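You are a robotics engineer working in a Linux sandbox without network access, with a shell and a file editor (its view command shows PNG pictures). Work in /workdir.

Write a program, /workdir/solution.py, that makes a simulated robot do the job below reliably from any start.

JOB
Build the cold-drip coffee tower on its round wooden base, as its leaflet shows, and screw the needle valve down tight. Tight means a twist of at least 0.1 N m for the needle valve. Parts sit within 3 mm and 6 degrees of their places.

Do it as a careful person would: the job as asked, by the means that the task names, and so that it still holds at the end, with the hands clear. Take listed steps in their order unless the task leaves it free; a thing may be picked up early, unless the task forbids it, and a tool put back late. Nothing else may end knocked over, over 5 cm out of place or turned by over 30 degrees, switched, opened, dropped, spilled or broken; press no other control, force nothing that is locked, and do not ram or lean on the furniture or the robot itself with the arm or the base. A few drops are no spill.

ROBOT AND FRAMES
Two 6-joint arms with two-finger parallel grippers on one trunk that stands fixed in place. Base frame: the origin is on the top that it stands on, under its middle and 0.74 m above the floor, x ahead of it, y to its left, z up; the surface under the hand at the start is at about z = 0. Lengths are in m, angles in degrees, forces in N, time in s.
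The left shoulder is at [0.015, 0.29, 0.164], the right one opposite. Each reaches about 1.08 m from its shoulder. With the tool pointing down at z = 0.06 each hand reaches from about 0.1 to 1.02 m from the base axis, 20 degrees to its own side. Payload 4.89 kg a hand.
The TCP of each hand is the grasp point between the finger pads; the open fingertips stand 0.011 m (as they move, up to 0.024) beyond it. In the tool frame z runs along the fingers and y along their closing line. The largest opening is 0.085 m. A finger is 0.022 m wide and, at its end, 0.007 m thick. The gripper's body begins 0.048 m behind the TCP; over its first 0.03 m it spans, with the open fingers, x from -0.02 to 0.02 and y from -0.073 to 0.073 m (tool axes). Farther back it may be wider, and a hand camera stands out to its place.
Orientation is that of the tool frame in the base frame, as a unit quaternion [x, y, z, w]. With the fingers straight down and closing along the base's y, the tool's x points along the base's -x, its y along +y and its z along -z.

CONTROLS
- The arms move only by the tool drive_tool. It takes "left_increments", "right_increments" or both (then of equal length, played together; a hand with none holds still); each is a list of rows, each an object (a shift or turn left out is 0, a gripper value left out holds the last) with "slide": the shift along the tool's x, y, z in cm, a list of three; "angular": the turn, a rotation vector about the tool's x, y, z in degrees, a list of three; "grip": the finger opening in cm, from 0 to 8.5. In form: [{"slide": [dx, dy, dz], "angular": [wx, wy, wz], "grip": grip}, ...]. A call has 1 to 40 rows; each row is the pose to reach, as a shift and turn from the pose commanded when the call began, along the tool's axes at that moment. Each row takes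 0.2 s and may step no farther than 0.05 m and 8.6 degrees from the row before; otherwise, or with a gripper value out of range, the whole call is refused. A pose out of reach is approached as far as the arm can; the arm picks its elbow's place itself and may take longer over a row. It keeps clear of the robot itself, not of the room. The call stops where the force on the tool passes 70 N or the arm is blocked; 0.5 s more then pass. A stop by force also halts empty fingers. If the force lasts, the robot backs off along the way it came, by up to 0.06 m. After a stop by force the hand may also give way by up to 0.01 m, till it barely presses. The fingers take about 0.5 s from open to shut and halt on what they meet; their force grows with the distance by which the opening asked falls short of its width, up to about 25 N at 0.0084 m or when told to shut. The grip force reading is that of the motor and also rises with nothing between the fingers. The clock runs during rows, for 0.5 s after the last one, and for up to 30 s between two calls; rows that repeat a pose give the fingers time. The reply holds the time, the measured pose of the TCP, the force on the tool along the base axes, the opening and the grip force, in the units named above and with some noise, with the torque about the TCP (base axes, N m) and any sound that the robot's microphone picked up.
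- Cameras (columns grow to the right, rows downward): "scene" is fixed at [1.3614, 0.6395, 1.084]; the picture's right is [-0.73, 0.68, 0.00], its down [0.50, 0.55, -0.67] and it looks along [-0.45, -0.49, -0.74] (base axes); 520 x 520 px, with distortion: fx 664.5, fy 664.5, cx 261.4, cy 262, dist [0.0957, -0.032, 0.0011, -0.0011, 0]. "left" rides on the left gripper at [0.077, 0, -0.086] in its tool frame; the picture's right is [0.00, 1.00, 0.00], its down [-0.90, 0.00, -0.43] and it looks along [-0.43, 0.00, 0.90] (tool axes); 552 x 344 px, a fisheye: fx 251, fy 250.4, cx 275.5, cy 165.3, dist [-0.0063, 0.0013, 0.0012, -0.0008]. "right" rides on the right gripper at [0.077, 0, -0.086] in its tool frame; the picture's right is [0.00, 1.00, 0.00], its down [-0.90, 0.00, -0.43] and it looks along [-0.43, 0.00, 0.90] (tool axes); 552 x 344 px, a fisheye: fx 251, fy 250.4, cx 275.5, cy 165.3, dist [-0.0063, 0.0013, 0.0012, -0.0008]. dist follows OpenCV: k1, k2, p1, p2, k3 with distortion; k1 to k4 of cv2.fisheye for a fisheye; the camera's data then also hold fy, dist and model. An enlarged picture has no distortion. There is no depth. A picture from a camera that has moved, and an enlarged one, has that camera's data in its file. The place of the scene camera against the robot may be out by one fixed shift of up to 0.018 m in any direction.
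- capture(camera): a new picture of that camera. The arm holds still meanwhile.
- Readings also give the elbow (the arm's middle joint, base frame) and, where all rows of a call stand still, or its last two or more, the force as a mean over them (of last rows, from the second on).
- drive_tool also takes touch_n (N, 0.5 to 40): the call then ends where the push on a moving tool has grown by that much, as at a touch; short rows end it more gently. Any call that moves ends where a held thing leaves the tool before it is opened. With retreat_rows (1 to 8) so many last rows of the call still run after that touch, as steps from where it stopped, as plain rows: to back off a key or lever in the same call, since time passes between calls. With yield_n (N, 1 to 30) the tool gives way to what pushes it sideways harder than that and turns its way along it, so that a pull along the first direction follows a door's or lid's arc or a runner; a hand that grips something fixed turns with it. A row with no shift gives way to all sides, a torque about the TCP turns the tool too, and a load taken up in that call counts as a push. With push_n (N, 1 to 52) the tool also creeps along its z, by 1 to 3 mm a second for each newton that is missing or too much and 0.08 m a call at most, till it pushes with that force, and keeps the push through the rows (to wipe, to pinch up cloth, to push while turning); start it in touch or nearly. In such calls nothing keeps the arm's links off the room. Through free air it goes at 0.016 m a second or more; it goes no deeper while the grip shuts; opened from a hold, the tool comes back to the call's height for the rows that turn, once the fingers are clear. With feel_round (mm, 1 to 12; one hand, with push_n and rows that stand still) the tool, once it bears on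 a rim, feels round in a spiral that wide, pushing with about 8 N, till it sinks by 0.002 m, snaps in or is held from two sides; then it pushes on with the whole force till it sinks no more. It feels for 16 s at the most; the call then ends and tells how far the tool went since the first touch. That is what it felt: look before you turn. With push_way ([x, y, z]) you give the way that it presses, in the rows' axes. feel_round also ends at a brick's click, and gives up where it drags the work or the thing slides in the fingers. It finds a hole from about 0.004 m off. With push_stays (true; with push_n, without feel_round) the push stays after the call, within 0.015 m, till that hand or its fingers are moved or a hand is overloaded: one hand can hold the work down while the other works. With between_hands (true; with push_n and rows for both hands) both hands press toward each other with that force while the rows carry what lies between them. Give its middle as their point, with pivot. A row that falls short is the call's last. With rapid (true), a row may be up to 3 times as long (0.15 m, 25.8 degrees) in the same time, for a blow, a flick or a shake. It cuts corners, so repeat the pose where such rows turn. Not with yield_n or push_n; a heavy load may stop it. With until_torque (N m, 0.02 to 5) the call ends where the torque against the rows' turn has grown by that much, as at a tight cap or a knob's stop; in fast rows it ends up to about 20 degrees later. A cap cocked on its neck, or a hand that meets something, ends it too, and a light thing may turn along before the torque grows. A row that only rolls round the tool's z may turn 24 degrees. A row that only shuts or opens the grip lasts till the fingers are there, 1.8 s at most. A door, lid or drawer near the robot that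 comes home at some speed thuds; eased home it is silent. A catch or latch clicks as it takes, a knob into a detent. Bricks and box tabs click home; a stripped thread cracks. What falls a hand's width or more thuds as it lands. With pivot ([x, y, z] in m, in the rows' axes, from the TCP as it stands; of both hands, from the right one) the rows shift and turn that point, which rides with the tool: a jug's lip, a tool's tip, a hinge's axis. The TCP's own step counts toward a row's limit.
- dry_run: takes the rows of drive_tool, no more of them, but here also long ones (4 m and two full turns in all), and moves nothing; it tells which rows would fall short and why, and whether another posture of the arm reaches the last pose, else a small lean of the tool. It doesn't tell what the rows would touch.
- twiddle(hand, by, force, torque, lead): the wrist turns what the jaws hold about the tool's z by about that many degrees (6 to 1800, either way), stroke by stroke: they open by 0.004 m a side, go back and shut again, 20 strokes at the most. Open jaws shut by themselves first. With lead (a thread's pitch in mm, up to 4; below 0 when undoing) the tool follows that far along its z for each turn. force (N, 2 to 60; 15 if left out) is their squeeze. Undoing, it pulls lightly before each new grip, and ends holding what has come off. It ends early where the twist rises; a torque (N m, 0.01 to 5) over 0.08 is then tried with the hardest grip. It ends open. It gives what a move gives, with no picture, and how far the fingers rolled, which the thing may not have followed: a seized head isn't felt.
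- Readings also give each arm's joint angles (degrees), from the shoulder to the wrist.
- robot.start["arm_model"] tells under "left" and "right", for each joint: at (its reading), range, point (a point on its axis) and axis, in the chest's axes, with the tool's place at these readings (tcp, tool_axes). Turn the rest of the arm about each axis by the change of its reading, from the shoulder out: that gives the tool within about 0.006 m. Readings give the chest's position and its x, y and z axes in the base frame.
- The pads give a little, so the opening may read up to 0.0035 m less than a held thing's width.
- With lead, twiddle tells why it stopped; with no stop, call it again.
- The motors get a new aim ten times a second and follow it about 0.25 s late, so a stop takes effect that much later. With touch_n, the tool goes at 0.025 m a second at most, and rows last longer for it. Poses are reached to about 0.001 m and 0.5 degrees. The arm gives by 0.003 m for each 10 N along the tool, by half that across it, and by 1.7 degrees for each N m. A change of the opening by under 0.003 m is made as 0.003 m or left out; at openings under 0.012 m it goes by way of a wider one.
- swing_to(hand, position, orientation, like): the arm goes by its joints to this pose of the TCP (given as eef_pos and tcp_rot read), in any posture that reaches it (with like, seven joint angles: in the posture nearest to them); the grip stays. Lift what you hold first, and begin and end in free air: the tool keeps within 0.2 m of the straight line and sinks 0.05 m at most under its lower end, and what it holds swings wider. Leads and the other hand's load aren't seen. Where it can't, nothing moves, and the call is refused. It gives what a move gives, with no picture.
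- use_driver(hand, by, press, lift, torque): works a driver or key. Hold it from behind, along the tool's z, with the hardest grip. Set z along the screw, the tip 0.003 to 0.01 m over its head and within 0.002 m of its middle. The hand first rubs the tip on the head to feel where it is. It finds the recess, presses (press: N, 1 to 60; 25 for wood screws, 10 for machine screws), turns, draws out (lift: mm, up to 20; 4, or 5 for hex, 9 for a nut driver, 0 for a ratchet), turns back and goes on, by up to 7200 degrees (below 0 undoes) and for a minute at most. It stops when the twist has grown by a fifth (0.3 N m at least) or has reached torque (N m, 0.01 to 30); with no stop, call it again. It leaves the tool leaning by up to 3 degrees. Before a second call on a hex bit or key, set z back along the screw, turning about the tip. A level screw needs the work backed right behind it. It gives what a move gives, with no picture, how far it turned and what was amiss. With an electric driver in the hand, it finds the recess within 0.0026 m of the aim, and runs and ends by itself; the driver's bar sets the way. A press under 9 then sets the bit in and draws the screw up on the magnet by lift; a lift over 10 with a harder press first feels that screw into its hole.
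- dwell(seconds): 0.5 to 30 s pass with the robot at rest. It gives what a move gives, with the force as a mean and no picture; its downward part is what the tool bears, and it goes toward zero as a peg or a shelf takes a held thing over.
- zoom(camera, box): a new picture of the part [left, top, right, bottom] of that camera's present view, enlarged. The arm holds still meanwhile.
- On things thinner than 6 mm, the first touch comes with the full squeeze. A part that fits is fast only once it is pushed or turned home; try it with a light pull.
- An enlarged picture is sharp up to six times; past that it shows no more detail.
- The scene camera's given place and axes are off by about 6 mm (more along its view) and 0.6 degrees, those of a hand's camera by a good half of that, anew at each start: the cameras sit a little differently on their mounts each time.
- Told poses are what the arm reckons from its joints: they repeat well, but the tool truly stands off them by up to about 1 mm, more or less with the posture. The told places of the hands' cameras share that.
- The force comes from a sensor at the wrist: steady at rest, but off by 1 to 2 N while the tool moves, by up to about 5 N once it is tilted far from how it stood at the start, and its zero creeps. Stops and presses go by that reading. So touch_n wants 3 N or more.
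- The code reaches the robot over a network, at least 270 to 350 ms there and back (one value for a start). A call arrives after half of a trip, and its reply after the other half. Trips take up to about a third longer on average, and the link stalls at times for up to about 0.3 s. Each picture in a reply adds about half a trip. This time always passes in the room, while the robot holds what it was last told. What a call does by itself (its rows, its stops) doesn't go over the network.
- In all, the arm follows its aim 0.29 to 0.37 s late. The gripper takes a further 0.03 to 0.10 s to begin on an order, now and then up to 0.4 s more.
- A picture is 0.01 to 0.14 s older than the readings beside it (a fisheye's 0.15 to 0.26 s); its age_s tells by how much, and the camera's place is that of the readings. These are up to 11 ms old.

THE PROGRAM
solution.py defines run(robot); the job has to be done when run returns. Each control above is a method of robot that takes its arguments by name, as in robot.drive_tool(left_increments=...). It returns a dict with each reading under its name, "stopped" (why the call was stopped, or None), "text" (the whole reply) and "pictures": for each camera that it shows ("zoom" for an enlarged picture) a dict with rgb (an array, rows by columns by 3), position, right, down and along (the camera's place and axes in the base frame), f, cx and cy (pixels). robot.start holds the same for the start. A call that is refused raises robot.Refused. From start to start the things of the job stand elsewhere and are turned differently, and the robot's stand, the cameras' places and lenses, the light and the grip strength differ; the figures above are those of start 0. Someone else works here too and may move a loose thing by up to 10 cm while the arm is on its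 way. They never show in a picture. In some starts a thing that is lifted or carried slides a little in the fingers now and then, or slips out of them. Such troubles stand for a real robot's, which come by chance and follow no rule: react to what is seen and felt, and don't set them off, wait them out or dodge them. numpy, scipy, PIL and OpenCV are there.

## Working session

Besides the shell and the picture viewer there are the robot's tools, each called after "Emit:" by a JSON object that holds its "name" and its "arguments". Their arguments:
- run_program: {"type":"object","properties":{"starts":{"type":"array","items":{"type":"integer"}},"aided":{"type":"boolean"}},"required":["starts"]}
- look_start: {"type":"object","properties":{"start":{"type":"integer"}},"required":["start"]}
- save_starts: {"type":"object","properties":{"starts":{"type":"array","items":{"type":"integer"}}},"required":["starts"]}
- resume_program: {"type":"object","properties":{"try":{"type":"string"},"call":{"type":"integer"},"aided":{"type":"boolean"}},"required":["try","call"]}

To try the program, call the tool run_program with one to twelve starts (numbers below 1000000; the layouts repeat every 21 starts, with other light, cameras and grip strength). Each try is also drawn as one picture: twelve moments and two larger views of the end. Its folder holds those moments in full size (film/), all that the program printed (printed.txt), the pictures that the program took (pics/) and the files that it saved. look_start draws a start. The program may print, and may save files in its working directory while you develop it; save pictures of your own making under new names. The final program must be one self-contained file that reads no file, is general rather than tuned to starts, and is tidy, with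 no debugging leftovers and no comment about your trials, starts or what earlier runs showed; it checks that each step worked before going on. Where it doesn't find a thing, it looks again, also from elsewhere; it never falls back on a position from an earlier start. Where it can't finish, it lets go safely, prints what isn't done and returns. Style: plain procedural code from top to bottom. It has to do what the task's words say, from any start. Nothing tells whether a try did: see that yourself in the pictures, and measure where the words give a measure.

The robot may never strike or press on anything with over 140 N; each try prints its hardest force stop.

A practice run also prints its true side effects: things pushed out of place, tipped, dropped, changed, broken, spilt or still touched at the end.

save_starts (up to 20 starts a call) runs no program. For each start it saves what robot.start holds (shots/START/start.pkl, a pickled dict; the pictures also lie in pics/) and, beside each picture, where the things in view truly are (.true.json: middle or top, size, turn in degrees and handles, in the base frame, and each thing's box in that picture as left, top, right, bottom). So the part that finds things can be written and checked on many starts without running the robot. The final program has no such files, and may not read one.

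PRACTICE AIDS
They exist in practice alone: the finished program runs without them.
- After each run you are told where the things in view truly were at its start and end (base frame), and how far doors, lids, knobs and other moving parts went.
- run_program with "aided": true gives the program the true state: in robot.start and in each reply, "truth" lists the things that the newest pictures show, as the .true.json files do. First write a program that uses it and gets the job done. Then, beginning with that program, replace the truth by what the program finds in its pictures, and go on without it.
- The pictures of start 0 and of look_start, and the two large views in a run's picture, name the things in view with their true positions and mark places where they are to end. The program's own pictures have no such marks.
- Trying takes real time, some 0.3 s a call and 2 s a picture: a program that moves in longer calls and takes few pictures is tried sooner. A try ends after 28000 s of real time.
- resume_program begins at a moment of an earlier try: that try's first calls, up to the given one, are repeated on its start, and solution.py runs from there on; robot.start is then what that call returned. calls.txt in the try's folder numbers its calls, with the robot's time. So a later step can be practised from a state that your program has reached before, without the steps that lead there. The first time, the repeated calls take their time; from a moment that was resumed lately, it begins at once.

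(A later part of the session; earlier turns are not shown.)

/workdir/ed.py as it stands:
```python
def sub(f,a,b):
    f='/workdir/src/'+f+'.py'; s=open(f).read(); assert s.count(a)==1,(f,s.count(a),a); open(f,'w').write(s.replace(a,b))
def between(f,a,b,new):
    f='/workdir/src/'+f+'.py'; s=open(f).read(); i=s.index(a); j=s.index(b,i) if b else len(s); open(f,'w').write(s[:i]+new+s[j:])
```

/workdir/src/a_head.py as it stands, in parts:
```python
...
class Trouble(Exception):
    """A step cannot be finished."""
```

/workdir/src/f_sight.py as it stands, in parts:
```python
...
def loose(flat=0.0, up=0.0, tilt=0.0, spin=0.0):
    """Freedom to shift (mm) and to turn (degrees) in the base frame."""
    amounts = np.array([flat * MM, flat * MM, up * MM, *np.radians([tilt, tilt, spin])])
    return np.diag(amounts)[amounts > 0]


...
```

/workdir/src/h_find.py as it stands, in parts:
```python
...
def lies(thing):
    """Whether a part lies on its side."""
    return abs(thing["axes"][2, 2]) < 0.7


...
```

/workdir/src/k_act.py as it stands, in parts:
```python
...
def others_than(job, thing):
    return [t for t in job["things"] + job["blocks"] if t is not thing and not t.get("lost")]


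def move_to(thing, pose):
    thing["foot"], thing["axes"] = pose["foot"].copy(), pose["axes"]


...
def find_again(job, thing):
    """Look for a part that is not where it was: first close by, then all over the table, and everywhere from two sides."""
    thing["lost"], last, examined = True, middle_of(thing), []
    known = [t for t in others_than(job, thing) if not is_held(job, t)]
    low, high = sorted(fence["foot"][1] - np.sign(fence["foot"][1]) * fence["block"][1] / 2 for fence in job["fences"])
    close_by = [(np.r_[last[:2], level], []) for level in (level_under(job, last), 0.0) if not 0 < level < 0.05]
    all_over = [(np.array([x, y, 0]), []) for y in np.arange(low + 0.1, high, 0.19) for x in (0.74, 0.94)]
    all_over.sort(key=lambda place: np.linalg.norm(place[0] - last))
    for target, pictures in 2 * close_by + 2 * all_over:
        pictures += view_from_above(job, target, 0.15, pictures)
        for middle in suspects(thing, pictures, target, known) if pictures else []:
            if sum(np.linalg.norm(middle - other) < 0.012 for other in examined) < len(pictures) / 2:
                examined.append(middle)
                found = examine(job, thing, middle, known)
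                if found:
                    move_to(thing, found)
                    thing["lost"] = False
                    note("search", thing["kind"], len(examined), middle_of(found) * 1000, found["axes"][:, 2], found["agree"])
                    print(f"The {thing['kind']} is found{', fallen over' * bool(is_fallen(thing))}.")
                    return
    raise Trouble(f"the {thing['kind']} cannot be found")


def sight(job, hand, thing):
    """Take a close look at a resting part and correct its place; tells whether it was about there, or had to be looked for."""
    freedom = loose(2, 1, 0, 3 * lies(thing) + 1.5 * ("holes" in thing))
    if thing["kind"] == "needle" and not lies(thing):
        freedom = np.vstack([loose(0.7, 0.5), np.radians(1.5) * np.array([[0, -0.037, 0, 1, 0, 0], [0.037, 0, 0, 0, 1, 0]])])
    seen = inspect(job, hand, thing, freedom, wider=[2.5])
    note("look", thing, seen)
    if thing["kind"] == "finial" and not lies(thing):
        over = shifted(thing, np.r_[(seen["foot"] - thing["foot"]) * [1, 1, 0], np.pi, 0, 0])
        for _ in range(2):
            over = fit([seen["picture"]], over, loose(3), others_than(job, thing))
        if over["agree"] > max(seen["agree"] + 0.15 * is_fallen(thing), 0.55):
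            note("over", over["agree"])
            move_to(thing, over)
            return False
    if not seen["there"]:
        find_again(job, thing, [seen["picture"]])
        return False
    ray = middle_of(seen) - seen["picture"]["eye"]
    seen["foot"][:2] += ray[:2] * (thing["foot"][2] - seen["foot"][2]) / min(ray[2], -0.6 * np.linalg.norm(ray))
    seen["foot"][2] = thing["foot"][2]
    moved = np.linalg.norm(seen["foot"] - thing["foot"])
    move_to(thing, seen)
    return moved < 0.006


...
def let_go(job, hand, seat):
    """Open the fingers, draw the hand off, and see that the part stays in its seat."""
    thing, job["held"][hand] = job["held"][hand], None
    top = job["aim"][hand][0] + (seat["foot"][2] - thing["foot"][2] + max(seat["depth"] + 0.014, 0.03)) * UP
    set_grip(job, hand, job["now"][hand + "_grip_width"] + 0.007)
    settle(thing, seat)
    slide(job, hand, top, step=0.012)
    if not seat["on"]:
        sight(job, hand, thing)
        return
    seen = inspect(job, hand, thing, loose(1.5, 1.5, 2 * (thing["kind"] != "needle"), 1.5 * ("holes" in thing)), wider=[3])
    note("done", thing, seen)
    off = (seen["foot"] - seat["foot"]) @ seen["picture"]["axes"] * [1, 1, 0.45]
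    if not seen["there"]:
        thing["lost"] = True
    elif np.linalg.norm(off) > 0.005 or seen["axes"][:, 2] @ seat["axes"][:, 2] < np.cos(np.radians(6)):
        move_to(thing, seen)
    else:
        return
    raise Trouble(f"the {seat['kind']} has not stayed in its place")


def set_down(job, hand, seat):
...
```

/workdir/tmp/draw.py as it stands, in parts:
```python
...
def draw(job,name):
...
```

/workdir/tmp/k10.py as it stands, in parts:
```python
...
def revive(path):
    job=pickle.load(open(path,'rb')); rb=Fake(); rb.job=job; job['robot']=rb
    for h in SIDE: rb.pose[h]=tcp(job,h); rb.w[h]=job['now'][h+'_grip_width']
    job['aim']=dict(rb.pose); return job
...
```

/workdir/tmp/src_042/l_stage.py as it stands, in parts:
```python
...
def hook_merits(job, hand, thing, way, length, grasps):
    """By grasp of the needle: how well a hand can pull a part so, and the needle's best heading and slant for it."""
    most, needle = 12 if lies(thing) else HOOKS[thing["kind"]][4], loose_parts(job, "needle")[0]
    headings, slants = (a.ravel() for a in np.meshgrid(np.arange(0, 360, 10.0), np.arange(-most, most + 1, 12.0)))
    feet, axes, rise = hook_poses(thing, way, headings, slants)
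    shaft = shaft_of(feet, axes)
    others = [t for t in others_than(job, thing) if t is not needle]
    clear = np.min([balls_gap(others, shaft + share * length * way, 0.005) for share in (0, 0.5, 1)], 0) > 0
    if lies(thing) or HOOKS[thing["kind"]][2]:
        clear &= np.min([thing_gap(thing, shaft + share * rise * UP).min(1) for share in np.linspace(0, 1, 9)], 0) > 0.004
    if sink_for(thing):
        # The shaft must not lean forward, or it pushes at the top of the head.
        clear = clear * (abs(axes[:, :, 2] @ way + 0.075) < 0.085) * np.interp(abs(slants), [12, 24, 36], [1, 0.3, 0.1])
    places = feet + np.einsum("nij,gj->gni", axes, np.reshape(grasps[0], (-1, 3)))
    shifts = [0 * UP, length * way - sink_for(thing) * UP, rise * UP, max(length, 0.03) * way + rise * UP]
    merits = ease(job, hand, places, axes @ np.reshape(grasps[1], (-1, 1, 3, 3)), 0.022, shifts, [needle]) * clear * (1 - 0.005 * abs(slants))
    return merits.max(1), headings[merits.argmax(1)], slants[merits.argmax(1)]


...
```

```bash
cd /workdir && cat src/f_sight.py src/m_screw.py; cat tmp/k1.py tmp/k10.py
```

```text
# ---------------------------------------------------------------- seeing

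CAMERA_AXES = np.array([[0.0, 1.0, 0.0], [-0.902, 0.0, -0.4317], [-0.4317, 0.0, 0.902]]).T
SLOPE_UNITS = 64


def develop(shot, hand=None, pose=None, opening=None):
    """A picture with its camera and its colour gradients."""
    smooth = cv2.GaussianBlur(shot["rgb"].astype(np.float32), (0, 0), 1.0)
    picture = {"rgb": np.uint8(smooth + 0.5), "hand": hand, "tool": pose, "opening": opening, "f": shot["f"], "centre": np.array([shot["cx"], shot["cy"]]),
               "told": (np.array(shot["position"]), np.array([shot["right"], shot["down"], shot["along"]]).T),
               "slopes": [np.int16(cv2.Sobel(smooth, -1, *way) * SLOPE_UNITS / 8) for way in ((1, 0), (0, 1))]}
    picture["eye"], picture["axes"] = picture["told"]
    return picture


def remount(picture, mount):
    """Correct a picture's camera by a shift and a turn in the camera's own axes."""
    eye, axes = picture["told"]
    picture["eye"], picture["axes"] = eye + axes @ mount[:3], axes @ Rotation.from_rotvec(mount[3:]).as_matrix()


def pixels(picture, points):
    seen = (points - picture["eye"]) @ picture["axes"]
    return picture["f"] * seen[..., :2] / np.maximum(seen[..., 2:], 0.01) + picture["centre"]


def in_frame(picture, uv, margin=3):
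    (height, width), u, v = picture["rgb"].shape[:2], uv[..., 0], uv[..., 1]
    return (u > margin) & (v > margin) & (u < width - margin - 1) & (v < height - margin - 1)


def on_level(picture, uv, height):
    """Where the rays through these pixels meet a level plane."""
    rays = np.concatenate([(uv - picture["centre"]) / picture["f"], np.ones_like(uv[..., :1])], -1) @ picture["axes"].T
    return picture["eye"] + rays * (height - picture["eye"][2]) / np.minimum(rays[..., 2:], -0.1)


def sample(image, uv):
    """An image's values at a table of pixel places."""
    return np.float32(cv2.remap(image, uv.astype(np.float32), None, cv2.INTER_LINEAR, borderMode=cv2.BORDER_REPLICATE))


def leaflet_outline(spacing):
    """Points and directions along the border of a leaflet's face."""
    corners = np.array([[0, -1, 1], [0, 1, 1], [1, 1, 0], [1, -1, 0]]) * [LEAFLET_LEAN, RADIUS["leaflet"], LEAFLET_HEIGHT]
    count = int(0.3 / spacing)
    sides = np.repeat(np.roll(corners, -1, 0) - corners, count, 0)
    points = np.repeat(corners, count, 0) + sides * np.tile(np.linspace(0.03, 0.97, count), 4)[:, None]
    return points, sides / np.linalg.norm(sides, axis=1)[:, None]


def outline(thing, eye, spacing):
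    """Points and directions along a thing's edges as seen from the eye, all in the thing's own frame."""
    kind = thing["kind"]
    if kind == "leaflet":
        return leaflet_outline(spacing)
    profile, points, ways = np.array(PROFILES[kind]) * MM, [], []
    rises, off_axis, bearing = np.roll(profile, -1, 0) - profile, max(np.hypot(*eye[:2]), 1e-6), np.arctan2(eye[1], eye[0])

    def circle(r):
        return np.linspace(0, 2 * np.pi, int(np.clip(2 * np.pi * np.sqrt(r * 0.012) / spacing, 6, 200)), endpoint=False)

    def add_arc(x, y, r, z, a):
        points.append(np.c_[x + r * np.cos(a), y + r * np.sin(a), z + 0 * a])
        ways.append(np.c_[-np.sin(a), np.cos(a), 0 * a])

    for x, y, _ in HOLES if thing.get("holes") else []:
        add_arc(x, y, HOLE_RADIUS, HEIGHT[kind] - 0.0007, circle(HOLE_RADIUS))
    for k, ((r, z), before, after) in enumerate(zip(profile, np.roll(rises, 1, 0), rises)):
        if r == 0:
            continue
        a = circle(r)
        facing = [rise[1] * (off_axis * np.cos(a - bearing) - r) > rise[0] * (eye[2] - z) for rise in (before, after)]
        if k in CREASES[kind]:
            add_arc(0, 0, r, z, a)
        elif before[0] * after[1] > before[1] * after[0]:
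            add_arc(0, 0, r, z, a[facing[0] != facing[1]])
        cosine = (r + after[0] / after[1] * (eye[2] - z)) / off_axis if after[1] > 0.002 else 1
        if abs(cosine) < 1:
            count = int(np.hypot(*after) * off_axis / np.linalg.norm(eye) / spacing + 0.5)
            radii, heights = ((r, z) + after * (np.arange(count)[:, None] + 0.5) / max(count, 1)).T
            for a in bearing + np.arccos(cosine) * np.array([-1, 1]):
                points.append(np.c_[radii * np.cos(a), radii * np.sin(a), heights])
                ways.append(np.tile([after[0] * np.cos(a), after[0] * np.sin(a), after[1]] / np.hypot(*after), (count, 1)))
    points, ways = np.vstack(points), np.vstack(ways)
    toward = (eye - points) / np.linalg.norm(eye - points, axis=1)[:, None]
    rays = points[:, None] + toward[:, None] * np.geomspace(0.0015, 0.11, 28)[:, None]
    shown = thing_gap({"kind": kind, "foot": np.zeros(3), "axes": np.eye(3)}, rays).min(1) > -0.0006
    return points[shown], ways[shown]


def hidden(picture, points, others):
    """Which points lie behind the camera's own hand or behind other things."""
    toward = picture["eye"] - points
    toward /= np.linalg.norm(toward, axis=1)[:, None]
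    behind = np.zeros(len(points), bool)
    if picture["hand"]:
        balls = gripper_balls(picture["opening"])
        balls = balls[(balls[:, 2] > -0.085) & (balls[:, 3] > 0)]
        middles = (balls[:, :3] @ picture["tool"][1].T + picture["tool"][0])[None] - points[:, None]
        along = np.maximum(np.einsum("nki,ni->nk", middles, toward), 0)
        behind = (np.linalg.norm(middles - along[..., None] * toward[:, None], axis=-1) < balls[:, 3] + 0.001).any(1)
    for other in [*others, *picture.get("screens", ())]:
        height, radius = (other["block"][2], np.hypot(*other["block"][:2]) / 2) if "block" in other else (HEIGHT[other["kind"]], RADIUS[other["kind"]])
        middle, size = other["foot"] + other["axes"][:, 2] * height / 2, np.hypot(radius, height / 2)
        along = ((middle - points) * toward).sum(1)
        near = (np.linalg.norm(middle - points - along[:, None] * toward, axis=1) < size) & (along > -size) & ~behind
        if near.any():
            steps = np.maximum(along[near, None] + np.linspace(-size, size, 48), 0.002)
            behind[near] = thing_gap(other, points[near, None] + steps[..., None] * toward[near, None]).min(1) < 0.0002
    return behind


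def seen_edges(picture, thing, others=(), count=6.0):
    """The points of a part's edges that show in a picture (in the part's frame), their pixels and their normals."""
    spacing = count * np.linalg.norm(picture["eye"] - thing["foot"]) / picture["f"]
    own, ways = outline(thing, (picture["eye"] - thing["foot"]) @ thing["axes"], max(min(spacing, RADIUS[thing["kind"]] / 6), 0.0008))
    points = own @ thing["axes"].T + thing["foot"]
    uv = pixels(picture, points)
    along = pixels(picture, points + 0.0005 * ways @ thing["axes"].T) - uv
    shown = in_frame(picture, uv) & ~hidden(picture, points, others)
    normals = along[:, ::-1] * [1, -1] / np.maximum(np.linalg.norm(along, axis=1), 1e-9)[:, None]
    return own[shown], uv[shown], normals[shown], shown.mean()


def edge_strengths(picture, uv, normals, reach):
    """How clearly an edge crosses each normal at each pixel along it, and by what fraction of a pixel it lies off."""
    places = uv[:, None] + normals[:, None] * np.arange(-reach - 1, reach + 2)[:, None]
    sideways = 1.5 * normals[:, None, ::-1] * [1, -1]
    du, dv = (sum(sample(slope, places + k * sideways) for k in (-1, 0, 1)) / (3 * SLOPE_UNITS) for slope in picture["slopes"])
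    nu, nv = normals[:, 0, None, None], normals[:, 1, None, None]
    across, along = np.linalg.norm(du * nu + dv * nv, axis=-1), np.linalg.norm(du * nv - dv * nu, axis=-1)
    before, here, after = across[:, :-2], across[:, 1:-1], across[:, 2:]
    clear = np.maximum(here - 1.5 * along[:, 1:-1], 0) * (here > before) * (here >= after)
    return clear**2 / (clear**2 + 3.0**2) * (0.7 + 0.3 * clear / (clear + 15)), 0.5 * (after - before) / np.maximum(2 * here - before - after, 1e-6)


def middle_of(thing):
    return thing["foot"] + thing["axes"][:, 2] * HEIGHT[thing["kind"]] / 2


def shifted(thing, change):
    """A part moved by a shift and by a turn about its middle."""
    half = np.array([0, 0, HEIGHT[thing["kind"]] / 2])
    axes = Rotation.from_rotvec(change[3:]).as_matrix() @ thing["axes"]
    return {**thing, "foot": thing["foot"] + thing["axes"] @ half + change[:3] - axes @ half, "axes": axes}


def fit(pictures, thing, freedom, others=()):
    """The pose in which a part's edges agree best with these pictures. The rows of freedom are its likely changes of pose.
    The result also tells the share of the edges that agree and the share that is in view."""
    random, state, width = np.random.default_rng(0), np.zeros(len(freedom)), 1.0
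    scale = max(picture["f"] / np.linalg.norm(picture["eye"] - middle_of(thing)) for picture in pictures)
    near = max(1.2, scale * (0.0004 if len(pictures) == 1 else 0.0006))
    for search in (True, True, False, False):
        guess = shifted(thing, state @ freedom)
        views = [(picture, *seen_edges(picture, guess, others)) for picture in pictures]
        in_view, views = np.mean([view[4] for view in views]), [view[:4] for view in views if len(view[1]) >= 12]
        if not views:
            return {**thing, "agree": 0.0, "in_view": 0.0, "matches": None}
        own, uv, normals = (np.vstack([view[k] for view in views]) for k in (1, 2, 3))
        moved = [shifted(thing, (state + 0.01 * unit) @ freedom) for unit in np.eye(len(freedom))]
        shifts = [np.vstack([pixels(picture, points @ m["axes"].T + m["foot"]) for picture, points, _, _ in views]) - uv for m in moved]
        slopes = (np.array(shifts) * normals).sum(2) / 0.01
        sway = np.sqrt((slopes**2).sum(0).mean())
        reach = int(np.clip(4 * sway * width, 5, 90)) if search else int(3.5 * near)
        strengths, fractions = np.concatenate([edge_strengths(view[0], *view[2:], reach) for view in views], 1)
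        rows, steps = np.arange(len(uv)), np.arange(-reach, reach + 1)
        if search:
            change, spread = np.zeros(len(state)), np.eye(len(state)) * (1.3 * width)**2
            for blur in np.geomspace(max(0.2 * sway * width, near), near, 5):
                bell = -0.5 * (np.arange(-int(1.5 * blur), int(1.5 * blur) + 1)[None] / blur)**2
                table = np.pad(ndimage.grey_dilation(strengths, structure=bell, mode="constant").clip(0), ((0, 0), (1, 1)))
                tries = np.vstack([change, random.multivariate_normal(change, spread, 1500)])
                columns = np.clip((tries @ slopes + reach + 1.5).astype(int), 0, 2 * reach + 2)
                merit = table[rows, columns].mean(1) - 0.004 * ((state + tries)**2).sum(1)
                best = tries[np.argsort(-merit)[:40]]
                change, spread = best[0], 1.5 * (best - best[0]).T @ (best - best[0]) / 40
            state, width = state + change, max(0.25, np.sqrt(np.trace(spread)))
        else:
            nearest = (strengths * np.exp(-0.5 * (steps / near / 1.25)**2)).argmax(1)
            offsets, trust = steps[nearest] + fractions[rows, nearest].clip(-0.5, 0.5), strengths[rows, nearest]
            change = np.zeros(len(state))
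            for _ in range(4):
                weights = trust * np.exp(-0.5 * ((offsets - change @ slopes) / near)**2)
                change = np.linalg.solve(slopes * weights @ slopes.T + 6 * np.eye(len(state)), slopes * weights @ offsets - 6 * state)
            state = state + change
    matches = (own, uv + normals * offsets[:, None], normals, weights)
    return {**shifted(thing, state @ freedom), "agree": weights.mean(), "in_view": in_view, "matches": matches}


def loose(flat=0.0, up=0.0, tilt=0.0, spin=0.0):
    """Freedom to shift (mm) and to turn (degrees) in the base frame."""
    amounts = np.array([flat * MM, flat * MM, up * MM, *np.radians([tilt, tilt, spin])])
    return np.diag(amounts)[amounts > 0]


def edge_maps(picture, blur):
    """For eight directions: how near each pixel lies to a clear edge with that normal, in hundredths."""
    du, dv = np.float32(picture["slopes"]) / SLOPE_UNITS
    a, b = (du * du - dv * dv).sum(-1), 2 * (du * dv).sum(-1)
    size, angle = np.hypot(a, b), np.arctan2(b, a) / 2
    grid, step = np.stack(np.meshgrid(*map(np.arange, size.shape[::-1])), -1), np.stack([np.cos(angle), np.sin(angle)], -1)
    clear = size / (size + 3.0**2) * (size >= sample(size, grid + step)) * (size >= sample(size, grid - step))
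    maps = []
    for k in range(8):
        fitting = (clear * np.maximum(np.cos(2 * angle - k * np.pi / 4), 0)**2).astype(np.float32)
        spread = [share * cv2.dilate(fitting, cv2.getStructuringElement(cv2.MORPH_ELLIPSE, (2 * round(far * blur) + 1,) * 2))
                  for far, share in ((0.5, 1.0), (1.0, 0.65), (1.5, 0.3))]
        spread = np.max(spread, 0)
        maps.append(np.pad(spread - 0.7 * cv2.blur(spread, (int(12 * blur),) * 2), 1, constant_values=0.1))
    return np.int8(np.round(100 * np.array(maps)))


def scan(picture, model, places, step):
    """How well a part's edges would agree with a picture at each of many places of its foot."""
    if "maps" not in picture:
        picture["maps"] = edge_maps(picture, step * picture["f"] / np.linalg.norm(picture["eye"] - places.mean(0)))
    scores, limits = np.zeros(len(places)), np.array(picture["maps"].shape[:0:-1]) - 1
    _, tiles = np.unique((places[:, :2] // max(0.07, RADIUS[model["kind"]])) @ [1, 100], return_inverse=True)
    for tile in range(tiles.max(initial=-1) + 1):
        members = np.flatnonzero(tiles == tile)
        middle = places[members].mean(0)
        points, ways = outline(model, (picture["eye"] - middle) @ model["axes"], RADIUS[model["kind"]]**0.5 / 40)
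        keep = np.linspace(0, len(points) - 1, min(len(points), 48)).astype(int)
        points, ways = points[keep] @ model["axes"].T, ways[keep] @ model["axes"].T
        along = pixels(picture, middle + points + 0.0005 * ways) - pixels(picture, middle + points)
        bins = np.round(np.arctan2(along[:, 1], along[:, 0]) / np.pi * 8 + 4).astype(int) % 8
        feet, points = (np.float32(v @ picture["axes"]).T for v in (places[members] - picture["eye"], points))
        scale = np.float32(picture["f"]) / (feet[2, :, None] + points[2])
        u, v = (((feet[k, :, None] + points[k]) * scale + float(picture["centre"][k] + 1.5)).clip(0, int(limits[k])).astype(np.int32) for k in (0, 1))
        scores[members] = picture["maps"][bins, v, u].mean(1) / 100
    return scores


def peaks(places, scores, apart, count):
    """The best places, no two of them close together."""
    found, scores = [], scores.copy()
    while len(found) < count and scores.max(initial=0) > 0.15:
        found.append(scores.argmax())
        scores[np.linalg.norm(places - places[found[-1]], axis=1) < apart] = 0
    return found

# ---------------------------------------------------------------- the needle valve

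HOLD_OPENING, HEAD_OPENING = 0.073, 0.031
# The twist that stops a stroke and the twist that counts as tight (N m); the thread's pitch, and its length in degrees.
STALL, TIGHT, PITCH, THREAD = 0.15, 0.13, 0.0008, 1080


def plan_screwing(job, vessel, needle):
    """How one hand can hold the vessel while the other makes the longest clockwise stroke on the needle's head."""
    turns, best = np.arange(360, 0, -5.0), {"worth": 0.0}
    sideways, upright = (abs(LEANS) >= 60) & (STYLES <= SHALLOW), (abs(LEANS) <= 50) & (STYLES == SHALLOW)
    holds = [a.reshape(-1, *a.shape[2:]) for a in poses_round(vessel, [g[sideways] for g in grasps_for("vessel")], turns[::2])]
    grasps = [g[upright] for g in grasps_for("needle")]
    places, axes = poses_round(needle, grasps, turns)
    for holder, turner in OTHER.items():
        firm = ease(job, holder, *holds, HOLD_OPENING, [0 * UP, 0.025 * UP, 0.05 * UP], [vessel], watched=False)
        easy = ease(job, turner, places, axes, HEAD_OPENING, [0 * UP, 0.02 * UP], [needle], watched=False) > 0.25
        if not easy.any():
            continue
        turning = [body_of(turner, joints_for(turner, places[easy] + rise * UP, axes[easy]), gripper_balls(HEAD_OPENING)) for rise in (0, 0.02)]
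        for k in np.flatnonzero(firm > 0.15):
            free, holding = easy.copy(), body_of(holder, joints_for(holder, holds[0][k], holds[1][k]), gripper_balls(0.059))
            free[easy] = np.minimum(*(gap_between(body, holding) for body in turning)) > 2 * ARMS_APART
            lengths = np.cumprod([np.roll(free, -step, 1) for step in range(25)], 0).sum(0)
            worth = (lengths - 3) * (1 - abs(LEANS[upright, None]) / 120) * min(firm[k], 0.7)
            grasp, first = np.unravel_index(worth.argmax(), worth.shape)
            if worth.max() > best["worth"]:
                best = {"worth": worth.max(), "holder": holder, "hold": (holds[0][k], holds[1][k]), "hand": turner,
                        "grasp": [g[grasp] for g in grasps], "turns": turns[first] - 5 * np.arange(lengths[grasp, first])}
    return best


def close_on(job, hand, mark, pose, rise, opening):
    """Come down from above on the tower with open fingers, after a look at one of its parts as a mark."""
    travel(job, hand, pose[0] + rise * UP, pose[1], grip=opening)
    seen = inspect(job, hand, mark, loose(1.5, 1), mark["foot"] + 0.8 * HEIGHT[mark["kind"]] * UP)
    note("top", mark, seen)
    off = 0.7 * seen["there"] * (seen["foot"] - mark["foot"]) * [1, 1, 0]
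    mark["foot"], p = mark["foot"] + off, pose[0] + off
    if slide(job, hand, p, pose[1], step=0.005, touch_n=5)["stopped"] and tcp(job, hand)[0][2] > p[2] + 0.002:
        raise Trouble(f"the fingers met something near the {mark['kind']}")


def stroke(job, hand, poses, **options):
    """Pinch the needle's head, turn it through these poses with a light push, open and turn back.
    Tells how far it turned (degrees), whether the twist stopped it, and the twist at its end."""
    play(job, hand, poses[:1], grip=0)
    if abs(job["now"][hand + "_grip_width"] - GRIPS["needle"][0] * MM) > 0.004:
        raise Trouble("the fingers have missed the needle's head")
    reply = play(job, hand, [(p - 0.001 * UP, axes) for p, axes in poses], **options)
    offs = angle_between(np.array([axes for _, axes in poses]), tcp(job, hand)[1])
    unloaded = [set_grip(job, hand, HEAD_OPENING), play(job, hand, poses[offs.argmin()::-1])]
    twist = reply[hand + "_moment"][2] - np.mean([readings[hand + "_moment"][2] for readings in unloaded])
    note("stroke", offs[0], "torque" in (reply["stopped"] or ""), twist)
    return offs[0], "torque" in (reply["stopped"] or ""), twist


def turn_till_tight(job, hand, needle, grasp, turns):
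    """Make strokes, shorter and slower ones near the thread's end, till the twist stops a fresh one at once and proves to be high enough."""
    def turn_through(angles, **options):
        sunk = {**needle, "foot": needle["foot"] - PITCH * min(needle["turned"], THREAD) / 360 * UP}
        angle, stopped, twist = stroke(job, hand, [pose_on(sunk, grasp, turn) for turn in angles], **options)
        needle["turned"] += angle
        return stopped and angle < 12, twist

    needle.setdefault("turned", 0.0)
    slow, short = np.arange(turns[0], max(turns[-1], turns[0] - 30) - 1, -2.5), turns[0] - np.arange(0, 11, 2.5)
    for _ in range(80):
        stalled = turn_through(turns if needle["turned"] + turns[0] - turns[-1] < THREAD - 90 else slow, until_torque=STALL)[0]
        # A stop swings the hand back a little, so the twist is measured in short strokes that run on till the pads slip.
        if stalled and np.mean([turn_through(short)[1] for _ in range(4)]) > TIGHT and needle["turned"] > THREAD + 45:
            return
    raise Trouble("the needle valve does not get tight")


def screw_down(job):
    """Screw the needle valve tight while the other hand keeps the tower from turning along."""
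    vessel, lid, needle = job["built"][-3:]
    plan = plan_screwing(job, vessel, needle)
    note("plan", "screw", plan, plan.get("turns"))
    if not plan["worth"]:
        raise Trouble("the hands cannot get at the needle valve together")
    holder, hand = plan["holder"], plan["hand"]
    park(job, hand)
    try:
        close_on(job, holder, lid, plan["hold"], 0.05, HOLD_OPENING)
        set_grip(job, holder, 0)
        close_on(job, hand, needle, pose_on(needle, plan["grasp"], plan["turns"][0]), 0.02, HEAD_OPENING)
        turn_till_tight(job, hand, needle, plan["grasp"], plan["turns"])
    finally:
        for side, opening, rise in ((hand, HEAD_OPENING, 0.02), (holder, HOLD_OPENING, 0.05)):
            if np.linalg.norm(tcp(job, side)[0] - needle["foot"] - 0.08 * UP) < 0.06:
                set_grip(job, side, opening)
                slide(job, side, job["aim"][side][0] + rise * UP, step=0.008)
            park(job, side)
"""offline: kinematic fake robot, believed world = truth"""
from r1 import *
import devjob, traceback
G=devjob.__dict__
class Fake:
    class Refused(Exception): pass
    def __init__(s):
        s.pose={h:parking(h) for h in SIDE}; s.w={h:0.085 for h in SIDE}; s.n=0; s.t=0; s.job=None; s.start=s.read()
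    def read(s):
        r=dict(stopped=None,text='',time=s.t)
        for h,(p,R) in s.pose.items():
            r[h+'_eef_pos']=p; r[h+'_tcp_rot']=Rotation.from_matrix(R).as_quat(); r[h+'_grip_width']=s.w[h]; r[h+'_joint angles']=np.insert(joints_for(h,p,R)[0],2,0)
            r[h+'_contact_force']=np.zeros(3); r[h+'_moment']=np.array([0,0,0.2*(s.w[h]<0.025)])
        return r
    def drive_tool(s,**a):
        h='left' if 'left_increments' in a else 'right'; p0,R0=s.pose[h]; s.n+=1; last=(p0,R0); text=''
        for row in a[h+'_increments']:
            p=p0+R0@np.array(row['slide'])/100; R=R0@Rotation.from_rotvec(row['angular'],degrees=True).as_matrix()
            if np.linalg.norm(p-last[0])>0.05 or angle_between(R,last[1])>8.6: raise s.Refused('step')
            if np.isnan(joints_for(h,p,R)).any(): text='out of reach'; print('   !! out of reach'); break
            last=(p,R); s.t+=0.2
            if 'grip' in row:
                s.w[h]=row['grip']/100
                if row['grip']==0:
                    t=min(s.job['things'],key=lambda t:thing_gap(t,p[None])[0]); s.w[h]=GRIPS[s.taking][0]*MM
        s.pose[h]=last; s.t+=1
        if 'until_torque' in a:
            s.strokes=getattr(s,'strokes',0)+1
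            if s.strokes>2: s.pose[h]=(p0,R0); return {**s.read(),'stopped':'torque'}
        return {**s.read(),'text':text}
def fake_inspect(job,hand,thing,freedom,target=None,wider=()):
    job['robot'].n+=1
    return {**thing,'foot':thing['foot'].copy(),'there':True,'agree':1,'in_view':1,'picture':{'axes':np.eye(3),'eye':thing['foot']+UP}}
_take=G['take']
def take(job,thing,plan):
    job['robot'].taking=thing['kind']; _take(job,thing,plan)
def note(tag,*w):
    if tag in('look','hold','seat','done','short','top','stroke'): return
    if w[0]=='screw': print('   screw',round(w[1]['worth'],1)); return
    if tag=='plan' and w[0]=='take':
        if V or w[2]['merit']<0.25: print(f"   take {w[1]} {w[2]['hand']} m={w[2]['merit']:.2f} lean {w[2]['lean']}")
        return
    print('  ',tag,*[np.round(x,2) if isinstance(x,(float,np.ndarray)) else x for x in w])
G.update(fit=lambda p,t,*a:{**t,"agree":0},inspect=fake_inspect,take=take,note=note)
def full(n):
    W=world(n); rb=Fake(); job=new_job(rb); rb.job=job
    for k in('things','leaflets','blocks'): job[k]=W[k]
    job['things']=[{k:v for k,v in t.items() if k in('kind','foot','axes','holes')} for t in job['things']]
    y=job['blocks'][0]['foot'][1]; ys=[t['foot'][1] for t in job['things']]
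    job['fences']=W.get('fences') or [{"foot":np.array([0.9,e+s*0.3,0]),"axes":np.eye(3),"block":(0.6,0.6,0.2)} for s,e in((-1,min(y-0.34,min(ys)-0.1)),(1,max(y+0.72,max(ys)+0.1)))]
    nd=of(job,'needle')[0]; nd['home']={**as_seat('needle',nd),'on':[]}
    job['built']=of(job,'base'); return job
V=0
if __name__=='__main__':
    for n in map(int,sys.argv[1:]):
        job=full(n); t0=time.time(); print('L',n,'base',job['built'][0]['foot'][:2].round(3),flush=True)
        try:
            stage(job); print('   staged',round(time.time()-t0),'s',flush=True); build(job)
        except Exception: traceback.print_exc(limit=-3,file=sys.stdout)
        print('   built',len(job['built'])-1,'calls',job['robot'].n,'t',round(job['robot'].t),'cpu',round(time.time()-t0),flush=True)
from k1 import *
def revive(path):
    job=pickle.load(open(path,'rb')); rb=Fake(); rb.job=job; job['robot']=rb
    for h in SIDE: rb.pose[h]=tcp(job,h); rb.w[h]=job['now'][h+'_grip_width']
    job['aim']=dict(rb.pose); return job
if __name__=='__main__':
    job=revive('runs/034_start16/job0484.pkl')
    _fr=G['find_route']
    def fr(job,hand,goal,balls):
        r=_fr(job,hand,goal,balls)
        if r is None:
            ends=np.array([posture(job,hand),goal]); print(ends.round(),np.round(clearances(job,hand,ends,balls,parked=False),4))
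            for t in job['things']+job['blocks']:
                if not is_held(job,t):
                    b=body_of(hand,ends,balls); g=balls_gap([t],b[0],b[1])
                    if g.min()<0.01: print(t.get('kind'),t['foot'].round(3),g.round(4))
            raise SystemExit
        return r
    G['find_route']=fr
    build_step(job,len(job['built'])-1); print('ok')
```

```bash
cd /workdir && cat src/j_survey.py; cat devvis.py | head -60; cat lp.sh
```

```text
# ---------------------------------------------------------------- the first look round

LEAFLETS = 4


def park(job, hand):
    """Take a hand out of the other's way."""
    if np.linalg.norm(tcp(job, hand)[0] - parking(hand)[0]) > 0.01:
        travel(job, hand, *parking(hand))


def look_round(job, offset):
    """Pictures of the work area, and higher ones of the leaflets, from a safe height."""
    job["blocks"] = [{"foot": np.array([0.8, 0, 0]), "axes": np.eye(3), "block": (0.8, 2.4, 0.27)}]
    low, high = [], []
    for hand, low_places, high_places in (("right", (-0.08, -0.2, -0.35), (-0.15, -0.45, -0.75)), ("left", (0.1, 0.3, 0.5), (0.75, 0.45, 0.15))):
        park(job, OTHER[hand])
        for y, (x, heading, lean) in zip(np.add(low_places, offset * SIDE[hand]), ((0.76, -115, -12), (0.78, 0, 3), (0.77, 150, -12))):
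            travel(job, hand, np.array([x, y, 0.37]), tool_axes(heading * SIDE[hand], lean), grip=0.085)
            low += [look(job, hand, np.array([ahead, y + aside, 0]), 0.16) for ahead in (0.75, 0.96) for aside in (-0.12, 0.12)]
        for y in high_places:
            travel(job, hand, np.array([0.55 - offset, y, 0.53]), tool_axes(0, -5))
            high.append(look(job, hand, np.array([0.55, y, 0.15]), 0.4))
    job["blocks"] = []
    return low, high


def make_out(job, low, high):
    """Find the parts and the leaflets in these pictures; tells which parts are missing."""
    marks = find_parts(low, {kind: COUNTS[kind] for kind in ("base", "ring", "funnel", "filter", "lid", "chamber")}, WORK_AREA, slack=2)
    for slack in (5, 1.5):
        calibrate(job, low, marks, slack)
    rack, things = find_rack(low, WORK_AREA)
    if rack is None:
        return ["rack"]
    job["blocks"] = [rack]
    things += find_parts(low, {kind: count for kind, count in COUNTS.items() if kind != "finial"}, WORK_AREA, things)
    things += find_parts(low, {"finial": COUNTS["finial"]}, WORK_AREA, things, fallen=True)
    calibrate(job, low, things, 1.0)
    needle = things[len(RACK_PLACES) - 1]
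    rack["foot"] = np.mean([post["foot"] - rack["axes"] @ place[1:] for post, place in zip(things, RACK_PLACES[:-1])], 0)
    needle["foot"] = rack["foot"] + rack["axes"] @ RACK_PLACES[-1][1:]
    socket = {"kind": "socket", "foot": needle["foot"] * [1, 1, 0] + RACK[2] * UP, "axes": np.eye(3)}
    needle["home"] = {**as_seat("needle", needle), "on": [socket]}
    for picture in high:
        remount(picture, job["mount"][picture["hand"]])
    job["things"], job["leaflets"], job["fences"] = things, find_leaflets(high), find_fences(low, things)
    return [kind for kind, count in COUNTS.items() for _ in range(count - sum(t["kind"] == kind for t in things))]


def survey(job):
    """Look round, from other places and from nearer if need be, till all is found; gives the pictures of the work area."""
    for hand in SIDE:
        slide(job, hand, tcp(job, hand)[0] * [1, 1, 0] + 0.42 * UP)
    low, high = [], []
    for offset in (0.0, 0.06, 0.11):
        low, high = (new + old[:len(new)] for new, old in zip(look_round(job, offset), (low, high)))
        missing = make_out(job, low, high)
        note("survey", missing, len(job["leaflets"]))
        if not missing and len(job["leaflets"]) >= LEAFLETS:
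            break
    if "rack" in missing:
        raise Trouble("the rack of posts cannot be found")
    for kind in missing:
        thing = {"kind": kind, "foot": job["blocks"][0]["foot"].copy(), "axes": np.eye(3), **({"holes": True} if kind in ("base", "ring") else {})}
        find_again(job, thing)
        job["things"].append(thing)
    job["built"] = [t for t in job["things"] if t["kind"] == "base"]
    return low


def learn_mounts(job, pictures):
    """Close looks at the base from several sides show exactly how each camera sits."""
    base = job["built"][0]
    headings, leans = (a.ravel() for a in np.meshgrid(np.arange(0, 360, 10.0), np.arange(-60, 21, 5.0)))
    axes = tool_axes(headings, leans)
    places = base["foot"] + 0.085 * UP - 0.02 * axes[:, :, 0]
    for hand in ("left", "right"):
        park(job, OTHER[hand])
        merit = ease(job, hand, places, axes, 0.085, [0 * UP, -0.02 * UP]) - 0.006 * abs(leans + 10)
        chosen = []
        while len(chosen) < 3 and merit.max() > 0:
            chosen.append(merit.argmax())
            merit[angle_between(axes, axes[chosen[-1]]) < 85] = 0
        for k in sorted(chosen, key=lambda k: joints_for(hand, places[k], axes[k])[0, 5]):
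            travel(job, hand, places[k], axes[k])
            seen = inspect(job, hand, base, loose(2, 1, 0, 1.5))
            note("mount", base, seen)
            if not seen["there"]:
                base["lost"] = True
                raise Trouble("the base is not where it was")
            pictures = pictures + [seen["picture"]]
    for slack in (1.5, 0.5):
        calibrate(job, pictures, job["things"], slack)
from devjob import *
def mont(ims,cols,out='/workdir/tmp/m.png',s=1.0):
    ims=[cv2.resize(i,None,fx=s,fy=s,interpolation=cv2.INTER_AREA) if s!=1 else i for i in ims]
    H=max(i.shape[0] for i in ims); W=max(i.shape[1] for i in ims); cols=min(cols,len(ims))
    rows=-(-len(ims)//cols); M=np.zeros((rows*H,cols*W,3),np.uint8)
    for k,i in enumerate(ims): M[k//cols*H:k//cols*H+i.shape[0],k%cols*W:k%cols*W+i.shape[1]]=i
    cv2.imwrite(out,M[:,:,::-1])
def dataset(n,run='009',tags=('survey','calib')):
    P=pickle.load(open(f'/workdir/runs/{run}_start{n}/pics.pkl','rb')); out=[]
    for c in P:
        if c['tag'] not in tags: continue
        h=c['camera']; hand=h if h in SIDE else None
        p=develop(c,hand,tcp(c,h) if hand else None,c['now'][h+'_grip_width'] if hand else None); p['tag']=c['tag']; p['raw']=c['rgb']; out.append(p)
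    return out,truth_things(pickle.load(open(f'/workdir/runs/{run}_start{n}/truth.pkl','rb')))
def overlay(p,things,others=(),k=1,crop=None,label=True):
    im=np.ascontiguousarray(p.get('raw',p['rgb']).astype(np.uint8)); im=cv2.resize(im,None,fx=k,fy=k,interpolation=cv2.INTER_CUBIC) if k!=1 else im.copy()
    for t in things:
        own,uv,n,_=seen_edges(p,t,[o for o in others if np.linalg.norm(o['foot']-t['foot'])>0.008])
        if not len(uv): continue
        s,_=edge_strengths(p,uv,n,1)
        for (u,v),g in zip((uv+0.5)*k-0.5,s.max(1)): cv2.circle(im,(int(u*16),int(v*16)),14,(0,255,0) if g>0.4 else (255,0,255),-1,cv2.LINE_AA,4)
        if label: cv2.putText(im,f"{t['kind'][:4]} {t.get('agree',0):.2f}",tuple(((uv.min(0))*k).astype(int)+[0,0]),0,0.5,(255,0,0),1,cv2.LINE_AA)
    if crop is not None:
        u,v=(pixels(p,crop[0])*k).astype(int); r=int(crop[1]); im=np.pad(im,((r,r),(r,r),(0,0)))[max(v,0):max(v,0)+2*r,max(u,0):max(u,0)+2*r]
    return im
def thaw(p):
    p['slopes']=[np.int16(cv2.Sobel(np.float32(p['rgb']),-1,*w)*8) for w in((1,0),(0,1))]; p['rgb']=np.uint8(p['rgb']); return p
def data2(n,run='010'):
    P=[thaw(p) for p in pickle.load(open(f'/workdir/runs/{run}_start{n}/pics.pkl','rb'))]; TR=pickle.load(open(f'/workdir/runs/{run}_start{n}/truth.pkl','rb'))
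    return P,truth_things(TR)
#!/bin/bash
# events only
grep -v '@call' runs/$1/log.txt | grep -v '  short \[.* -\?[012]\.[0-9]\] 0$\|  short \[.* [34]\.[0-9]\] 0.004$\|drive . touch_n\|^      [0-9]* drive .  z\|^  [0-9][0-9][0-9] \|until_torque\|^  stroke\|^The .* is found' | grep -v 'plan take .* merit=0.[3-9].*style=[01]' | sed 's/ number=[0-9]*//; s/ opening=[0-9.]*//; s/^plan //; s/\.0\b//g; s/^ *//; s/TRUTH //; s/ now at//; s/Trying again, because/!!/' | cut -c1-${2:-100} | tr '\n' ';'
```

```bash
cd /workdir && cat > tmp/p1.py <<'E'
import sys; sys.path.insert(0,'/workdir')
from ed import *
sub('k_act','''    freedom = loose(2, 1, 0, 3 * lies(thing) + 1.5 * ("holes" in thing))
''','''    freedom, examined = loose(2, 1, 0, 3 * (abs(thing["axes"][2, 2]) < 0.99) + 1.5 * ("holes" in thing)), thing.pop("examined", False)
''')
sub('k_act','''        find_again(job, thing, [seen["picture"]])
        return False
''','''        if not examined:
            find_again(job, thing)
        return examined
''')
sub('k_act','''                    thing["lost"] = False
''','''                    thing.update(lost=False, examined=True)
''')
sub('k_act','''    if not seat["on"]:
        sight(job, hand, thing)
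        return
''','''    if all(support["kind"] == "socket" for support in seat["on"]):
        sight(job, hand, thing)
        return
''')
sub('k_act','''    if not seen["there"]:
        thing["lost"] = True
    elif np.linalg.norm(off) > 0.005 or seen["axes"][:, 2] @ seat["axes"][:, 2] < np.cos(np.radians(6)):
        move_to(thing, seen)
    else:
        return
    raise Trouble(f"the {seat['kind']} has not stayed in its place")
''','''    if np.linalg.norm(off) > 0.005 or seen["axes"][:, 2] @ seat["axes"][:, 2] < np.cos(np.radians(6)):
        seen["there"] = fit([seen["picture"]], thing, loose(0.7, 0.7), others_than(job, thing))["agree"] > max(seen["agree"] - 0.05, LEAST[thing["kind"]])
    if not seen["there"]:
        move_to(thing, seen)
        thing["lost"] = True
        raise Trouble(f"the {seat['kind']} has not stayed in its place")
''')
sub('l_stage','''    places = feet + np.einsum("nij,gj->gni", axes''','''    elif thing["kind"] in ("vessel", "chamber") and not lies(thing):
        clear = clear * np.where(axes[:, :, 2] @ way > 0.08, 0.15, 1)
    places = feet + np.einsum("nij,gj->gni", axes''')
E
python3 tmp/p1.py; cat tmp/draw.py | head -40; ls runs/044_start22/job*.pkl | tail -30 | tr '\n' ' '; bash lp.sh 044_start22 70
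```

```text
from k1 import *
def draw(job,name):
    S=900; im=np.full((int(1.5*S),int(0.65*S),3),255,np.uint8); P=lambda p:(int((p[0]-0.5)*S),int((0.85-p[1])*S))
    for x in np.arange(0.5,1.15,0.1): cv2.line(im,P((x,-1)),P((x,1)),(230,230,230)); cv2.putText(im,f'{x:.1f}',P((x,0.83)),0,0.4,(0,0,0))
    for y in np.arange(-0.6,0.85,0.1): cv2.line(im,P((0,y)),P((2,y)),(230,230,230)); cv2.putText(im,f'{y:.1f}',P((1.1,y)),0,0.4,(0,0,0))
    for l in job['leaflets']:
        c=np.array([[0.149,-.21,0],[0.149,.21,0],[-0.046,.21,0],[-0.046,-.21,0],[0,-.21,0],[0,.21,0]])@l['axes'].T+l['foot']
        cv2.polylines(im,[np.array([P(p) for p in c[:4]])],True,(120,120,120)); cv2.line(im,P(c[4]),P(c[5]),(0,0,200),2)
    for b in job['blocks']+job['fences']:
        c=np.array([[1,1,0],[1,-1,0],[-1,-1,0],[-1,1,0]])*np.array(b['block'])/2@b['axes'].T+b['foot']; cv2.polylines(im,[np.array([P(p) for p in c])],True,(0,120,200))
    for t in job['things']:
        cv2.circle(im,P(middle_of(t)),int(RADIUS[t['kind']]*S),(200,0,0) if not lies(t) else (0,0,255))
        if t['kind']!='post': cv2.putText(im,t['kind'][:4],P(middle_of(t)),0,0.4,(0,100,0))
    im=cv2.rotate(im,cv2.ROTATE_90_CLOCKWISE) if 0 else im
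    cv2.imwrite(name,im)
if __name__=='__main__':
    job=full(int(sys.argv[1])); draw(job,'tmp/d0.png'); stage(job); draw(job,'tmp/d1.png')
    print([(t['kind'],t['foot'].round(3).tolist(),lies(t),round(plan_grasp(job,t)['merit'],2)) for t in of(job,'finial')])
    pickle.dump({k:v for k,v in job.items() if k!='robot'},open(f'tmp/staged{sys.argv[1]}.pkl','wb'))
runs/044_start22/job0046.pkl runs/044_start22/job0053.pkl runs/044_start22/job0067.pkl runs/044_start22/job0082.pkl runs/044_start22/job0089.pkl runs/044_start22/job0106.pkl runs/044_start22/job0115.pkl runs/044_start22/job0132.pkl runs/044_start22/job0141.pkl runs/044_start22/job0150.pkl runs/044_start22/job0164.pkl runs/044_start22/job0179.pkl runs/044_start22/job0194.pkl runs/044_start22/job0209.pkl runs/044_start22/job0233.pkl runs/044_start22/job0249.pkl runs/044_start22/job0268.pkl runs/044_start22/job0285.pkl runs/044_start22/job0300.pkl runs/044_start22/job0302.pkl runs/044_start22/job0317.pkl runs/044_start22/job0332.pkl runs/044_start22/job0347.pkl runs/044_start22/job0362.pkl runs/044_start22/job0381.pkl runs/044_start22/job0398.pkl runs/044_start22/job0407.pkl runs/044_start22/job0422.pkl runs/044_start22/job0437.pkl runs/044_start22/job0448.pkl survey [] 5;surveyed;learnt;relocate finial 0.4756 [733.3 258.3 9] [0.5 0.9 0];take finial merit=0.223 hand=left turn=171 lean=-95 style=3;@65 finial [744 271 9];relocate finial 0.799 [770 680 0] [0 0 1];@80 finial [770 680 13];pull sieve right [0.5] [230] [-36] [-15 26];search sieve 3 [976.4 -2.5 0] [0 0 1] 0.6348;pull sieve right [0.5] [230] [-36] [-21.2 21.2];pull sieve right [0.8] [240] [-36] [-15 26];search sieve 3 [949 11.8 0] [0 0 1] 0.6888;pull sieve right [0.7] [220] [-24] [-7.8 29];pull sieve right [0.8] [230] [-24] [-7.8 29];pull sieve right [0.7]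 [230] [-24] [7.8 29];!! the needle has slipped out of the fingers.;@160 filter [866 74 27];search needle 2 [855.1 59.8 3] [-0.7 -0.7 0.1] 0.5368;relocate sieve 0.9333 [900 650 0] [0 0 1];staged;@192 carafe [864 205 52];@207 funnel [864 204 90];short [-0.1 -0.4 5.9] 0;@231 post [900 164 68];@247 post [881 256 68];@262 post [810 193 68];@283 ring [864 204 125];@298 chamber [864 205 140];!! the filter has moved.;short [0.3 -0.6 7] 0.007;@315 filter [864 204 138];@345 post [900 164 183];@360 post [881 256 183];@375 post [811 193 183];@396 ring [864 205 240];!! the finial has slipped out of the fingers.;@404 finial [747 732 9];search finial 2 [742 743.2 9] [0.4 -0.9 0] 0.4278;take finial merit=0.461 hand=left turn=0.349 lean=-60 style=2;@420 finial [900 163 254];relocate finial 0.9165 [770.2 -11.3 22.5] [0 0 1];@435 finial [769 -13 35];!! the finial has slipped out of the fingers.;@445 finial [928 70 9];search finial 2 [937.3 78.3 9] [-0.7 -0.7 0] 0.5442;relocate lid 0.3597 [730 -320 0] [0 0 1];take lid merit=0.273 hand=right turn=70 lean=25 style=0;!! the finial is out of reach.;!! the finial is out of reach.;!! the finial is out of reach.;!! the finial is out of reach.;!! the finial is out of reach.;!! the finial is out of reach.;Traceback (most recent call last):;File "/workdir/src/n_build.py", line 29, in persist;return action(job, *arguments);File "/workdir/src/n_build.py", line 55, in build_step;raise Trouble(f"the {seat['kind']} is out of reach");devjob.Trouble: the finial is out of reach;
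```

```bash
cd /workdir && cat > tmp/d2.py <<'E'
from k10 import *
from draw import draw
job=revive(sys.argv[1]); draw(job,'tmp/d0.png')
print([f['foot'].round(3) for f in job['fences']])
for t in job['things']:
    if t['kind']!='post': print(t['kind'],t['foot'].round(3),t['axes'][:,2].round(2))
E
./py tmp/d2.py runs/044_start22/job0448.pkl; ls runs/044_start22/ | grep -v 'job\|ov\|fit'; ls runs/044_start22/film | head -20
```

```text
[array([ 0.9 , -0.67,  0.  ]), array([0.9  , 1.045, 0.   ])]
needle [0.855 0.06  0.003] [-0.67 -0.74  0.1 ]
filter [0.863 0.204 0.111] [0. 0. 1.]
lid [ 0.893 -0.046  0.   ] [0. 0. 1.]
chamber [0.863 0.204 0.107] [0. 0. 1.]
vessel [1.048 0.182 0.   ] [0. 0. 1.]
carafe [0.864 0.204 0.017] [0. 0. 1.]
funnel [0.864 0.204 0.082] [0. 0. 1.]
sieve [0.863 0.204 0.168] [ 0. -0.  1.]
ring [0.864 0.204 0.115] [0. 0. 1.]
ring [0.864 0.204 0.23 ] [0. 0. 1.]
base [0.864 0.204 0.   ] [0. 0. 1.]
finial [0.937 0.078 0.009] [-0.74 -0.67  0.  ]
finial [0.742 0.743 0.009] [ 0.37 -0.93  0.  ]
finial [0.899 0.163 0.24 ] [ 0. -0.  1.]
calls.txt
film
film.png
log.txt
low.pkl
pics
printed.txt
solution.py
truth.pkl
00_0s.png
01_26s.png
02_70s.png
03_130s.png
04_189s.png
05_248s.png
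06_358s.png
07_446s.png
08_552s.png
09_684s.png
10_938s.png
11_1072s.png
```

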